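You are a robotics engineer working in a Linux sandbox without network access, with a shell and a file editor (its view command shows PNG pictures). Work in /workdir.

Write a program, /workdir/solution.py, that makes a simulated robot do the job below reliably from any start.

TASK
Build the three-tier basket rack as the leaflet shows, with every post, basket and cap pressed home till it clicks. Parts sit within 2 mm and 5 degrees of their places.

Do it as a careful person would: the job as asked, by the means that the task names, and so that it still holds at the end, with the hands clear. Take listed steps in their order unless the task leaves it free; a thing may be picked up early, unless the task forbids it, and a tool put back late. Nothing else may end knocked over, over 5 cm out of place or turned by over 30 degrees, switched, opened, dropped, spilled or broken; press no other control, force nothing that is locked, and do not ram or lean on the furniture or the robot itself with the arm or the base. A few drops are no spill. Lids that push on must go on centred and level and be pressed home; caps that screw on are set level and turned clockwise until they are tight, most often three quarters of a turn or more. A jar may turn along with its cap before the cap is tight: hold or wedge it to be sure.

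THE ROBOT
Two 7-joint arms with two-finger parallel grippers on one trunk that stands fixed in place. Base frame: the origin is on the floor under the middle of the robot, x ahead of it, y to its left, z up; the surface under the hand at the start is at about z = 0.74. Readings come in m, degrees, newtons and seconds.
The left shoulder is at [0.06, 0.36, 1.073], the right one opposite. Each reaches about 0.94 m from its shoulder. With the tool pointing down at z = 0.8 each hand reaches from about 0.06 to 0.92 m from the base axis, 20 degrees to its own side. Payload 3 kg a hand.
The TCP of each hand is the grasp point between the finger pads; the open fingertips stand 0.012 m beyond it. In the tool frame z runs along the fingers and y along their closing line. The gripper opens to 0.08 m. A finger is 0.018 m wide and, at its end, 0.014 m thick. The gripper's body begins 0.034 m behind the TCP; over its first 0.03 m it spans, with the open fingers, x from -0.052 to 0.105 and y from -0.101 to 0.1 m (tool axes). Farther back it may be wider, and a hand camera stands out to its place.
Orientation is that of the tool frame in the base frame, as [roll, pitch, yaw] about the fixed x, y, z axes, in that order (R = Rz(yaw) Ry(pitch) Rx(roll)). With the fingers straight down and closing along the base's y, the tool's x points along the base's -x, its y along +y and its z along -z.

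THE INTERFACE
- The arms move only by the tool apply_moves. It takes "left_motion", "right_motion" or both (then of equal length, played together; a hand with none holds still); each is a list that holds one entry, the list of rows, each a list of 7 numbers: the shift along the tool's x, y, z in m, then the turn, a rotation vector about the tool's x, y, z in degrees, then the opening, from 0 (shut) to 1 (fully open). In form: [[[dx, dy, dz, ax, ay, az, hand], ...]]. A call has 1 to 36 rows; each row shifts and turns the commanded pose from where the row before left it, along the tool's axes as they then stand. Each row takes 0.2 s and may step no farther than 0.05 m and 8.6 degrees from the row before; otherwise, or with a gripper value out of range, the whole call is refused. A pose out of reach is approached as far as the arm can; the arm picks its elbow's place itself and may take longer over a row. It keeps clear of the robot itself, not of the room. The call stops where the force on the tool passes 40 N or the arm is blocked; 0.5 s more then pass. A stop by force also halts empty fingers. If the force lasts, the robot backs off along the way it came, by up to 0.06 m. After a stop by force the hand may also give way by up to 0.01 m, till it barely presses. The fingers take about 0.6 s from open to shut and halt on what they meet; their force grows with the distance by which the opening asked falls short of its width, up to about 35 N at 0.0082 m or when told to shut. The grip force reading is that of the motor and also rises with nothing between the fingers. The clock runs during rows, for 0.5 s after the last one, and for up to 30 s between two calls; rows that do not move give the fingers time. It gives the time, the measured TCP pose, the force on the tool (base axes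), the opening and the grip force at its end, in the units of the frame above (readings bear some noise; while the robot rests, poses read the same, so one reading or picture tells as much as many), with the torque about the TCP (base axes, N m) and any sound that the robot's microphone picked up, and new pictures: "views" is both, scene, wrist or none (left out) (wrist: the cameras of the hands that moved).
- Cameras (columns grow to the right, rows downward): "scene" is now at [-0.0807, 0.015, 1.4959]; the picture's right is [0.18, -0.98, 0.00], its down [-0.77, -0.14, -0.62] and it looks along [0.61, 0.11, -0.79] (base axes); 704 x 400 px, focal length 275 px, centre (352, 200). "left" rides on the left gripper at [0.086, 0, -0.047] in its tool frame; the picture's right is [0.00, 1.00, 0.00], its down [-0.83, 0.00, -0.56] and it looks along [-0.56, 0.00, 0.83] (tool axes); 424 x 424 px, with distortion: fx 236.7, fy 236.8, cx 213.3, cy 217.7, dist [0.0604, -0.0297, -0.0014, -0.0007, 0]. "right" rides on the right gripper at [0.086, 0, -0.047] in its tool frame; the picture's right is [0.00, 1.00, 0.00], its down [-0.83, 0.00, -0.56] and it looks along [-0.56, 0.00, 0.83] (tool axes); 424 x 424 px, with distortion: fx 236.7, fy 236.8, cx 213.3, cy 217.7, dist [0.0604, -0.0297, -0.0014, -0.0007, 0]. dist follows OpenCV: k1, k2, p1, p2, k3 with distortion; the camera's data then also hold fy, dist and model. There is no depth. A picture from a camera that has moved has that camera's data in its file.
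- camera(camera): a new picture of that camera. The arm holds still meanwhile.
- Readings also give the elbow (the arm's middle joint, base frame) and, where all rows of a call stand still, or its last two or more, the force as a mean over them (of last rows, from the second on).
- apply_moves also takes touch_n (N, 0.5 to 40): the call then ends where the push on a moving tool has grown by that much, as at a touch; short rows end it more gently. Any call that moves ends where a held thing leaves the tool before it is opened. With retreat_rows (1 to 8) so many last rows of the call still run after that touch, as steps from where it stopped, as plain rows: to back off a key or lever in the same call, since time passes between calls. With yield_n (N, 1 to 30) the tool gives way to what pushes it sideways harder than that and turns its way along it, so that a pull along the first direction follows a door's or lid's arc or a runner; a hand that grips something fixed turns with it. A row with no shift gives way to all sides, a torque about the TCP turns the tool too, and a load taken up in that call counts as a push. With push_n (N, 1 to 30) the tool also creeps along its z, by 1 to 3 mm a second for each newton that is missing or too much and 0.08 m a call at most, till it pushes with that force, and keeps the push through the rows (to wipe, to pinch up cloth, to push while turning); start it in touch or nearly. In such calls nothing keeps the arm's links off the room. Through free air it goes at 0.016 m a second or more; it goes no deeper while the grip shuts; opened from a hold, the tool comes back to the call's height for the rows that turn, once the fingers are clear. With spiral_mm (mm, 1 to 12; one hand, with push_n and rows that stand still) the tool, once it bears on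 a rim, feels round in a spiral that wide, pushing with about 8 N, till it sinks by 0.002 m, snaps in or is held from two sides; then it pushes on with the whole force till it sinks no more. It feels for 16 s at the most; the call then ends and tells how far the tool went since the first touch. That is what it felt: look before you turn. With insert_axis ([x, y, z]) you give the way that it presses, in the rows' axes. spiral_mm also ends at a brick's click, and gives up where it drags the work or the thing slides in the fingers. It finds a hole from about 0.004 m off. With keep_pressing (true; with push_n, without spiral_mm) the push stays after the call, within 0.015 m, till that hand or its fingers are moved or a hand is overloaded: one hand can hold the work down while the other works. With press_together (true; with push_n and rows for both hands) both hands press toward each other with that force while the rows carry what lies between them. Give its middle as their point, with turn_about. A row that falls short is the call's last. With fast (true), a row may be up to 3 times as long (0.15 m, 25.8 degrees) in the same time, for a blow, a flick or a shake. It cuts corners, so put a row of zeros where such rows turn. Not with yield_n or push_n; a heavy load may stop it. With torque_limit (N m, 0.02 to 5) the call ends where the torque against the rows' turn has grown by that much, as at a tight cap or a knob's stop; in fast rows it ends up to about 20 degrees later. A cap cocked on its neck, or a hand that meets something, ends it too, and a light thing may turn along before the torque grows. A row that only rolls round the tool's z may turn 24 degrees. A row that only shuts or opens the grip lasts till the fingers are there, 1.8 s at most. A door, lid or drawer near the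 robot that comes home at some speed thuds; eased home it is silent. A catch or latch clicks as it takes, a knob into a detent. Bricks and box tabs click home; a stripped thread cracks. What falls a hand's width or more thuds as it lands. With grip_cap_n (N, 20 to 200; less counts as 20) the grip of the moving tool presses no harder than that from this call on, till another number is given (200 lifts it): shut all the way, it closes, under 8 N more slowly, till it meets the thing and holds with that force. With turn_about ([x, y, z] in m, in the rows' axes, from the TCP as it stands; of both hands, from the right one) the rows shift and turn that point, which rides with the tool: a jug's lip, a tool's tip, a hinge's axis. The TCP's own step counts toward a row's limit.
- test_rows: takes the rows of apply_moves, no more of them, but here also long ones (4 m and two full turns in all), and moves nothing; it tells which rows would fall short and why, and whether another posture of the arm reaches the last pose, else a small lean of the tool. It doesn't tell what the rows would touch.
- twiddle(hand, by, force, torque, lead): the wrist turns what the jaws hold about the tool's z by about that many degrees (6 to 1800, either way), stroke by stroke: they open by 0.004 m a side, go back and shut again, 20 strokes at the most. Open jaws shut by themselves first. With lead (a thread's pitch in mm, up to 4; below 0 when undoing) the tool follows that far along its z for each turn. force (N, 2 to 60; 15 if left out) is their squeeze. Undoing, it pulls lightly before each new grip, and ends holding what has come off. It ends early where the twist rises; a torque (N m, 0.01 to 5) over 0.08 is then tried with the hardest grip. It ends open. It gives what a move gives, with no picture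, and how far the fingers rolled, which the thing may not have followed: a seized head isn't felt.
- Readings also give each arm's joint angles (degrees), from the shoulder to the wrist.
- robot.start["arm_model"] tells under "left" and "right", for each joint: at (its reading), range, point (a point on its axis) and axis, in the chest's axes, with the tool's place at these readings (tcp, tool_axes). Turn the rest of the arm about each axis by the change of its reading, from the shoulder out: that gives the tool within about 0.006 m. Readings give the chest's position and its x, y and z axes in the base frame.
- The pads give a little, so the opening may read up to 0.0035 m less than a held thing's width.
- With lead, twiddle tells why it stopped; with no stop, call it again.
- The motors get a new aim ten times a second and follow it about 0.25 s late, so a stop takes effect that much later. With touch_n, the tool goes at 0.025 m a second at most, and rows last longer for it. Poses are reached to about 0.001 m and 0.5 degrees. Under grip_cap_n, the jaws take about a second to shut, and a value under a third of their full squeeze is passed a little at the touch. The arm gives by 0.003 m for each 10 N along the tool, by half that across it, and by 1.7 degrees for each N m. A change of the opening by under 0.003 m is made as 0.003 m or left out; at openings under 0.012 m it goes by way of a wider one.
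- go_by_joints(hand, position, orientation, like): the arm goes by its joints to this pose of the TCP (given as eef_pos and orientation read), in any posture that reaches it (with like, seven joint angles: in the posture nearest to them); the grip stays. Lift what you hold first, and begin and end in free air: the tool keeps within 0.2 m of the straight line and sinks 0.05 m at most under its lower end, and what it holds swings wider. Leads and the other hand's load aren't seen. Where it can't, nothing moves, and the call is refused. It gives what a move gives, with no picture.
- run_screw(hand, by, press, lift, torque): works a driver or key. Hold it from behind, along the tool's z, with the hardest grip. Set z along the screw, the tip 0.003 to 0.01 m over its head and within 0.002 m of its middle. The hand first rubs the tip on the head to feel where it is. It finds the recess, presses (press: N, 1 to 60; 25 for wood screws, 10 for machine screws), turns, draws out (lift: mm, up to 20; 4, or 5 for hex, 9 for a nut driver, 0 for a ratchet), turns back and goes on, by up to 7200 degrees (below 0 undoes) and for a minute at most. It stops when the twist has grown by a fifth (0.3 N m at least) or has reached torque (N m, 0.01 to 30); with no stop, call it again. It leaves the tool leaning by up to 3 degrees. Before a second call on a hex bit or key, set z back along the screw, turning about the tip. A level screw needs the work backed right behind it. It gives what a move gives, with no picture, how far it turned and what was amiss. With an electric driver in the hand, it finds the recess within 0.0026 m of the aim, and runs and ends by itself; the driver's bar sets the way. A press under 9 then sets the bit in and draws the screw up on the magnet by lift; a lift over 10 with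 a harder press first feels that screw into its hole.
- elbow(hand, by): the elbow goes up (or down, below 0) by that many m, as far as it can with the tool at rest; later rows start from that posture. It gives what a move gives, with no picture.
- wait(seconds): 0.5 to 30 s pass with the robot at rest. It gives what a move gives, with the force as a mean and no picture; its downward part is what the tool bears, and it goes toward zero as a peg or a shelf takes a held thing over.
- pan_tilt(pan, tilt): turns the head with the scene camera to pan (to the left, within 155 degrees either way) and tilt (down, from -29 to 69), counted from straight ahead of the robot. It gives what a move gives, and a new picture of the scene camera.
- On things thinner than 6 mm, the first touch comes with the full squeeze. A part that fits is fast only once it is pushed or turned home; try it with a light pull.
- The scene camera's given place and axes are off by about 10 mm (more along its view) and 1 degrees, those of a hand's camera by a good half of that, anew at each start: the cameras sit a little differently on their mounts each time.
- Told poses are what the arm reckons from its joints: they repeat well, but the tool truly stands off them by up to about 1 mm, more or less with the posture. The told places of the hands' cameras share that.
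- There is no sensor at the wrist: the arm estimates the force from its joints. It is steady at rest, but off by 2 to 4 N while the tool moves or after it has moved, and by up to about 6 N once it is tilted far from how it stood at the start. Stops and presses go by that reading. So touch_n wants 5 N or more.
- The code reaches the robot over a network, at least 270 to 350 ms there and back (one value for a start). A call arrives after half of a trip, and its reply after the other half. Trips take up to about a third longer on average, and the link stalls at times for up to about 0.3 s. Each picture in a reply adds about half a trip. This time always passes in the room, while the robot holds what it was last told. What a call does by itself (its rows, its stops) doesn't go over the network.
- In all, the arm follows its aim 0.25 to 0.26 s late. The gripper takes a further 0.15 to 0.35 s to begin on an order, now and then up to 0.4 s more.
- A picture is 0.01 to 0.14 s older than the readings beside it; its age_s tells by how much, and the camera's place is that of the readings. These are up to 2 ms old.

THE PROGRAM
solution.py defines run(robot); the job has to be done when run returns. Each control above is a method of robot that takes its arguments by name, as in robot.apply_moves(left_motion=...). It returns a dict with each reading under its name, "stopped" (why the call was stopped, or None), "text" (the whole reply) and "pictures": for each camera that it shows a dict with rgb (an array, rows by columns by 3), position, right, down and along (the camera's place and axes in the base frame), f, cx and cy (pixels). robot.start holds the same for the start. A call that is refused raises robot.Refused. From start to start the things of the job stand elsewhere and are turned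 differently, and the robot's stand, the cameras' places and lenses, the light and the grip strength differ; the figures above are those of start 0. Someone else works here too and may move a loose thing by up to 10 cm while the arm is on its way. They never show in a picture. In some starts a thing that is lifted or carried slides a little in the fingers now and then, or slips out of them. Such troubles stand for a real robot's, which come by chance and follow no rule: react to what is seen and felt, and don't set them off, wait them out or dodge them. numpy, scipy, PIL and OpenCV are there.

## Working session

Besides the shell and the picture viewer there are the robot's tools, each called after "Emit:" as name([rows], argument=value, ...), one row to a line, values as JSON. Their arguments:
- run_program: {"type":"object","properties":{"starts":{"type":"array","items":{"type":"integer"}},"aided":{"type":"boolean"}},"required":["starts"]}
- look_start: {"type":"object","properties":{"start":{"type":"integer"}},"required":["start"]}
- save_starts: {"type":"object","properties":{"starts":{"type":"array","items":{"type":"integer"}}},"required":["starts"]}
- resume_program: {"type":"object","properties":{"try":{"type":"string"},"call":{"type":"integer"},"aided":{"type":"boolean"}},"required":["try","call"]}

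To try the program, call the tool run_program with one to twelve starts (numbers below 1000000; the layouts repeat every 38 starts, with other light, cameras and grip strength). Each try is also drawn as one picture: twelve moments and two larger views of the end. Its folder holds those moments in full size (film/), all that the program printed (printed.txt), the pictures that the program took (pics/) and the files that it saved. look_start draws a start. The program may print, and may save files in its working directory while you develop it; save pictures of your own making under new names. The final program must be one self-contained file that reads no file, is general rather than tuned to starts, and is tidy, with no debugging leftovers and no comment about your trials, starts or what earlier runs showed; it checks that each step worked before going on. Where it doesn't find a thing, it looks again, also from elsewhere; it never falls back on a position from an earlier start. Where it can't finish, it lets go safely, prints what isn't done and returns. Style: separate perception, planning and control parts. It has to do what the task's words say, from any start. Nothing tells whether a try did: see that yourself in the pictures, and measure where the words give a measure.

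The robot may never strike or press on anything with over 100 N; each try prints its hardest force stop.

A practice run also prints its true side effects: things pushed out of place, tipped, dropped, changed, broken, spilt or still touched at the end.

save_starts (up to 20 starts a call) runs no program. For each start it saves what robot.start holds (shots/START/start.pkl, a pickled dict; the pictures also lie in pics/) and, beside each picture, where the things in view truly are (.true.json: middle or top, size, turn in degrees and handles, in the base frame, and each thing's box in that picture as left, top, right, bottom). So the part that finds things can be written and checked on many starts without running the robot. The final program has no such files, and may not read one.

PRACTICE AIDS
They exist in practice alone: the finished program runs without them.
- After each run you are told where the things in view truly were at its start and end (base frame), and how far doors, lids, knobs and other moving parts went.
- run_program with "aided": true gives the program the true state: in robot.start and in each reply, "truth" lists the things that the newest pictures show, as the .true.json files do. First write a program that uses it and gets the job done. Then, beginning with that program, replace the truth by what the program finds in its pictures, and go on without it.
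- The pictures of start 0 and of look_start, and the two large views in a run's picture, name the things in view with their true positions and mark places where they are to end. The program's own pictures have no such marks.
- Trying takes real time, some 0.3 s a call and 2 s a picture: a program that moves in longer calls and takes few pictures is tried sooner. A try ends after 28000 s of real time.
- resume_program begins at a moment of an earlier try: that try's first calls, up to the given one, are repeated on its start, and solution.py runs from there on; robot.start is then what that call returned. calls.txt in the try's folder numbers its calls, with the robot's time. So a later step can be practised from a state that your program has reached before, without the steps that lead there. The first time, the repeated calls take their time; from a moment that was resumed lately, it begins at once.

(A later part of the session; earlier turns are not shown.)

```bash
cd /workdir/dev; sed -n 375,600p src/40_job.py
```

```text
    def fit(self, arm):
        kind = arm.load.kind
        log('fit', kind, arm.name)  #DBG
        if kind == 'blue':
            self.lay_base(arm)
        elif kind in COLOURS:
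            self.stack_basket(arm)
        elif kind == 'divider':
            self.slot_divider(arm)
        else:
            self.plug_in(arm)

    def lay_base(self, arm):
        world = self.world
        self.locate_load(arm, arm.look())
        basket = self.set_down(arm, basket_placing(arm.name, arm.load.pose, world.rack)[0])
        world.add_tier(basket)
        arm.rise(0.04)
        self.locate_rack(arm.look())

    def hover_over(self, arm, place, height):
        """Brings the held part over its place, and measures both in one picture."""
        for _ in range(3):
            cost, home = plan_fitting(self.world, arm.name, arm.load.kind, arm.load.pose, place)
            if not np.isfinite(cost):
                break
            view = self.view_from(arm, shifted(home, height * UP))
            self.locate_load(arm, view)
            if self.locate_rack(view.past(arm.load)):
                return refit(self.world, arm.load, place, home)
        raise Trouble(f'the place of the {name_of(arm.load.kind)} is out of reach')

    def plug_in(self, arm):
        """Puts the held post or cap into a socket and presses it home."""
        world, kind = self.world, arm.load.kind
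        cost, socket = best_place(world, arm.name, kind, arm.load.pose)
        if not np.isfinite(cost):
            return self.put_aside(arm)
        misses = []
        for _ in range(4):
            home = self.hover_over(arm, socket, 0.04 if kind == 'post' else 0.085)
            over_rim = self.feel_for_socket(arm, home, misses)
            if -0.013 < over_rim < -RIM_DOUBT and arm.press_till_click(0.02, (20, 30)):
                arm.release()
                world.filled.append(socket)
                return arm.rise(0.04)
            if over_rim > -0.005:
                arm.load.pose = shifted(arm.load.pose, over_rim * UP)       # it hangs deeper than was thought
            arm.rise(0.02)
        self.put_aside(arm)
        raise Trouble(f'the {kind} does not go into its socket')

    def feel_for_socket(self, arm, home, misses):
        """Tries spot after spot while the tip meets the rim. Gives its last height over the rim.

        The tool poses at which it met the rim are added to `misses`.
        """
        def tip_from_home(tool):
            return ((tool - home) @ arm.load.pose)[:3, 3]

        rim = ON_THE_RIM[arm.load.kind]
        for start in (0.006, *[0.003] * 6):
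            offset = likeliest_offset([tip_from_home(tool)[:2] for tool in misses])
            arm.approach(shifted(home, offset + (rim + start) * UP))
            arm.feel(at_height(arm.aim, home[2, 3] - 0.004), TOUCH, step=0.002)
            log('   poke', fmt(inverse(home @ arm.load.pose) @ arm.pose @ arm.load.pose), arm.force)  #DBG
            over_rim = tip_from_home(arm.pose)[2] - rim
            if abs(over_rim) > RIM_DOUBT:
                break
            misses.append(arm.pose)
        return over_rim

    def stack_basket(self, arm):
        """Sets the held basket onto the four posts."""
        for _ in range(4):
            home = self.hover_with_basket(arm)
            if self.feel_for_posts(arm, home):
                self.world.add_tier(arm.release())
                self.world.unpressed = True
                return arm.move(arm.aim @ frame((0, 0, -0.05)), step=0.02)
            arm.move(at_height(arm.aim, home[2, 3] + PEEK_HEIGHT))
        raise Trouble(f'the {name_of(arm.load.kind)} does not go onto the posts')

    def hover_with_basket(self, arm):
        """Measures the held basket and the one below in one picture; gives the tool's pose at home."""
        world = self.world
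        for _ in range(3):
            home, _ = basket_placing(arm.name, arm.load.pose, world.next_tier())
            view = self.view_from(arm, peeking_pose(home, arm.load))
            log('   peek', round(transform(arm.aim, arm.load.middle)[0] - world.front_edge, 3), round(reach_margin(arm.name, peeking_pose(home, arm.load)), 3), round(clearance(arm.name, arm.aim, .02, world.scenery, arm.load), 3), (transform(arm.aim, arm.load.middle) - world.rack[:3, 3]).round(3))  #DBG
            self.locate_load(arm, view)
            log('   held', fmt(arm.load.pose))  #DBG
            if self.locate_rack(view.past(arm.load), as_seen=True):
                home, _ = basket_placing(arm.name, arm.load.pose, world.next_tier())
                if reach_margin(arm.name, shifted(home, PEEK_HEIGHT * UP)) < -0.008:
                    raise Missing('the rack has moved out of reach')
                arm.move(shifted(home, PEEK_HEIGHT * UP))
                return home
        raise Trouble('the rack does not stay in place')

    def feel_for_posts(self, arm, home):
        """Lowers the held basket, and rubs it round if it sits on the posts. True once they are in."""
        arm.approach(shifted(home, 0.0145 * UP))
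        for radius, turn in ((0, 0), (0.0018, 0), (0.0028, 0), (0.0018, 1.2), (0.003, 2)):
            if radius:
                arm.wiggle(radius, turn, (-0.001, -0.001))
            arm.feel(at_height(arm.aim, home[2, 3] - 0.004), TOUCH, step=0.002)
            log('   poke', fmt(inverse(home @ arm.load.pose) @ arm.pose @ arm.load.pose), arm.force)  #DBG
            if arm.pose[2, 3] < home[2, 3] + 0.0065:
                return True
        arm.wiggle(0.0015, 1, (0.002, 0.02))
        return False

    def press_basket(self):
        """Presses the top basket home in the middle of its floor, with shut fingers."""
        world = self.world
        nearest_first = sorted(SIDES, key=lambda name: abs(self.arms[name].aim[1, 3]))
        for _ in range(3):
            name, tool = plan_pressing(world, nearest_first)
            if self.locate_rack(self.view_from(self.arms[name], shifted(tool, 0.11 * UP), 0.0)):
                break
        arm, tool = self.arms[name], plan_pressing(world, [name])[1]
        self.travel(arm, shifted(tool, 0.11 * UP))
        arm.move(shifted(tool, 0.016 * UP))
        clicked = arm.press_till_click(0.045, (24, 32))
        arm.rise(0.1, step=0.04)
        world.unpressed = False
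        if not clicked:
            world.give_up_tier()
            raise Trouble(f'the {name_of(COLOURS[world.tiers])} did not click')

    def slot_divider(self, arm):
        """Slides the held divider down its slots, trying it a little to either end if it sticks."""
        world = self.world
        cost, slot = best_place(world, arm.name, 'divider', arm.load.pose)
        if not np.isfinite(cost):
            return self.put_aside(arm)
        for along in (0, 0.002, -0.002, 0, 0.004, -0.004):
            home = self.hover_over(arm, slot, 0.075) @ frame((along, 0, 0))
            arm.approach(shifted(home, 0.046 * UP))
            if not arm.feel(at_height(arm.aim, home[2, 3] + 0.031), TOUCH, step=0.002):
                arm.rock_down(home[2, 3] + 0.009, TOUCH)
                arm.feel(at_height(arm.aim, home[2, 3] - 0.004), TOUCH)
            log('   poke', fmt(inverse(home @ arm.load.pose) @ arm.pose @ arm.load.pose), arm.force)  #DBG
            if arm.pose[2, 3] < home[2, 3] + 0.014 and self.between_ribs(arm, slot) and self.seat_divider(arm, slot):
                world.slotted.append(slot)
                return arm.rise(0.06)
            arm.rise(0.006, step=0.002)
            arm.wait(5)                                 # a divider that is wedged works itself loose
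            arm.move(at_height(arm.aim, home[2, 3] + 0.06), step=0.004)
        raise Trouble('the divider does not go into its slots')

    def between_ribs(self, arm, slot):
        """Whether a picture shows both ends of the held divider in their slots."""
        view = arm.look()
        self.locate_load(arm, view)
        rack = sight_rack(self.world, view.past(arm.load), CLOSE_FAITH)
        if rack is not None:
            self.world.rack = at_known_height(view, rack, self.world.floor_height())
        log('   in slot', fmt(inverse(self.world.seat('divider', slot)) @ arm.pose @ arm.load.pose))  #DBG
        return off_slot(self.world, slot, arm.pose @ arm.load.pose) < 0.0022

    def seat_divider(self, arm, slot):
        """Lets go of the divider and presses on its tab. Takes it again if the tab stands too high."""
        seat = self.world.seat('divider', slot)
        tool = at_height(arm.aim, seat[2, 3] + DIVIDER_GRIP)
        divider = arm.release()
        arm.move(shifted(tool, 0.042 * UP), step=0.02)
        arm.set_opening(0.0)
        arm.move(arm.aim @ frame((0, 0.006, 0)))
        arm.push_down(0.026, 10)
        excess = arm.pose[2, 3] - FINGERTIP - DIVIDER_HEIGHT - seat[2, 3]
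        log('   tab', round(excess * 1e3, 1))  #DBG
        if abs(excess) < 0.002:
            return True
        if excess < 0:
            arm.rise(0.06)
            raise Missing('the divider is not in its slots')
        arm.rise(0.01)
        arm.set_opening(0.022)
        arm.move(at_height(tool, arm.aim[2, 3]))
        arm.feel(shifted(tool, excess * UP), 8, step=0.004)
        if not arm.grip(Part('divider', at_height(divider.pose, seat[2, 3] + excess)), WIDTHS['divider']):
            arm.set_opening(0.022)
            raise Missing('the fingers missed the divider')
        return False

    def finish(self):
        """Lets go of anything that is still held, and takes the hands away."""
        for arm in self.arms.values():
            with contextlib.suppress(Trouble):
                if arm.load:
                    self.put_aside(arm)
            with contextlib.suppress(Trouble):
                if arm.load:
                    arm.push_down(arm.aim[2, 3] - self.world.table - FINGERTIP, TOUCH, step=0.005)
                    arm.release()
                    arm.rise(0.1)
            with contextlib.suppress(Trouble):
                self.park(arm)


def run(robot):
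    builder = Builder(robot)
    global BUILDER; BUILDER = builder  #DBG
    try:
        builder.build()
    except robot.Refused as refusal:
        print(f'The robot refused a call: {refusal}')
    builder.finish()
    left_to_do = builder.world.left_to_do()
    print('Not done: ' + ', '.join(left_to_do) + '.' if left_to_do else 'The rack is built.')
```

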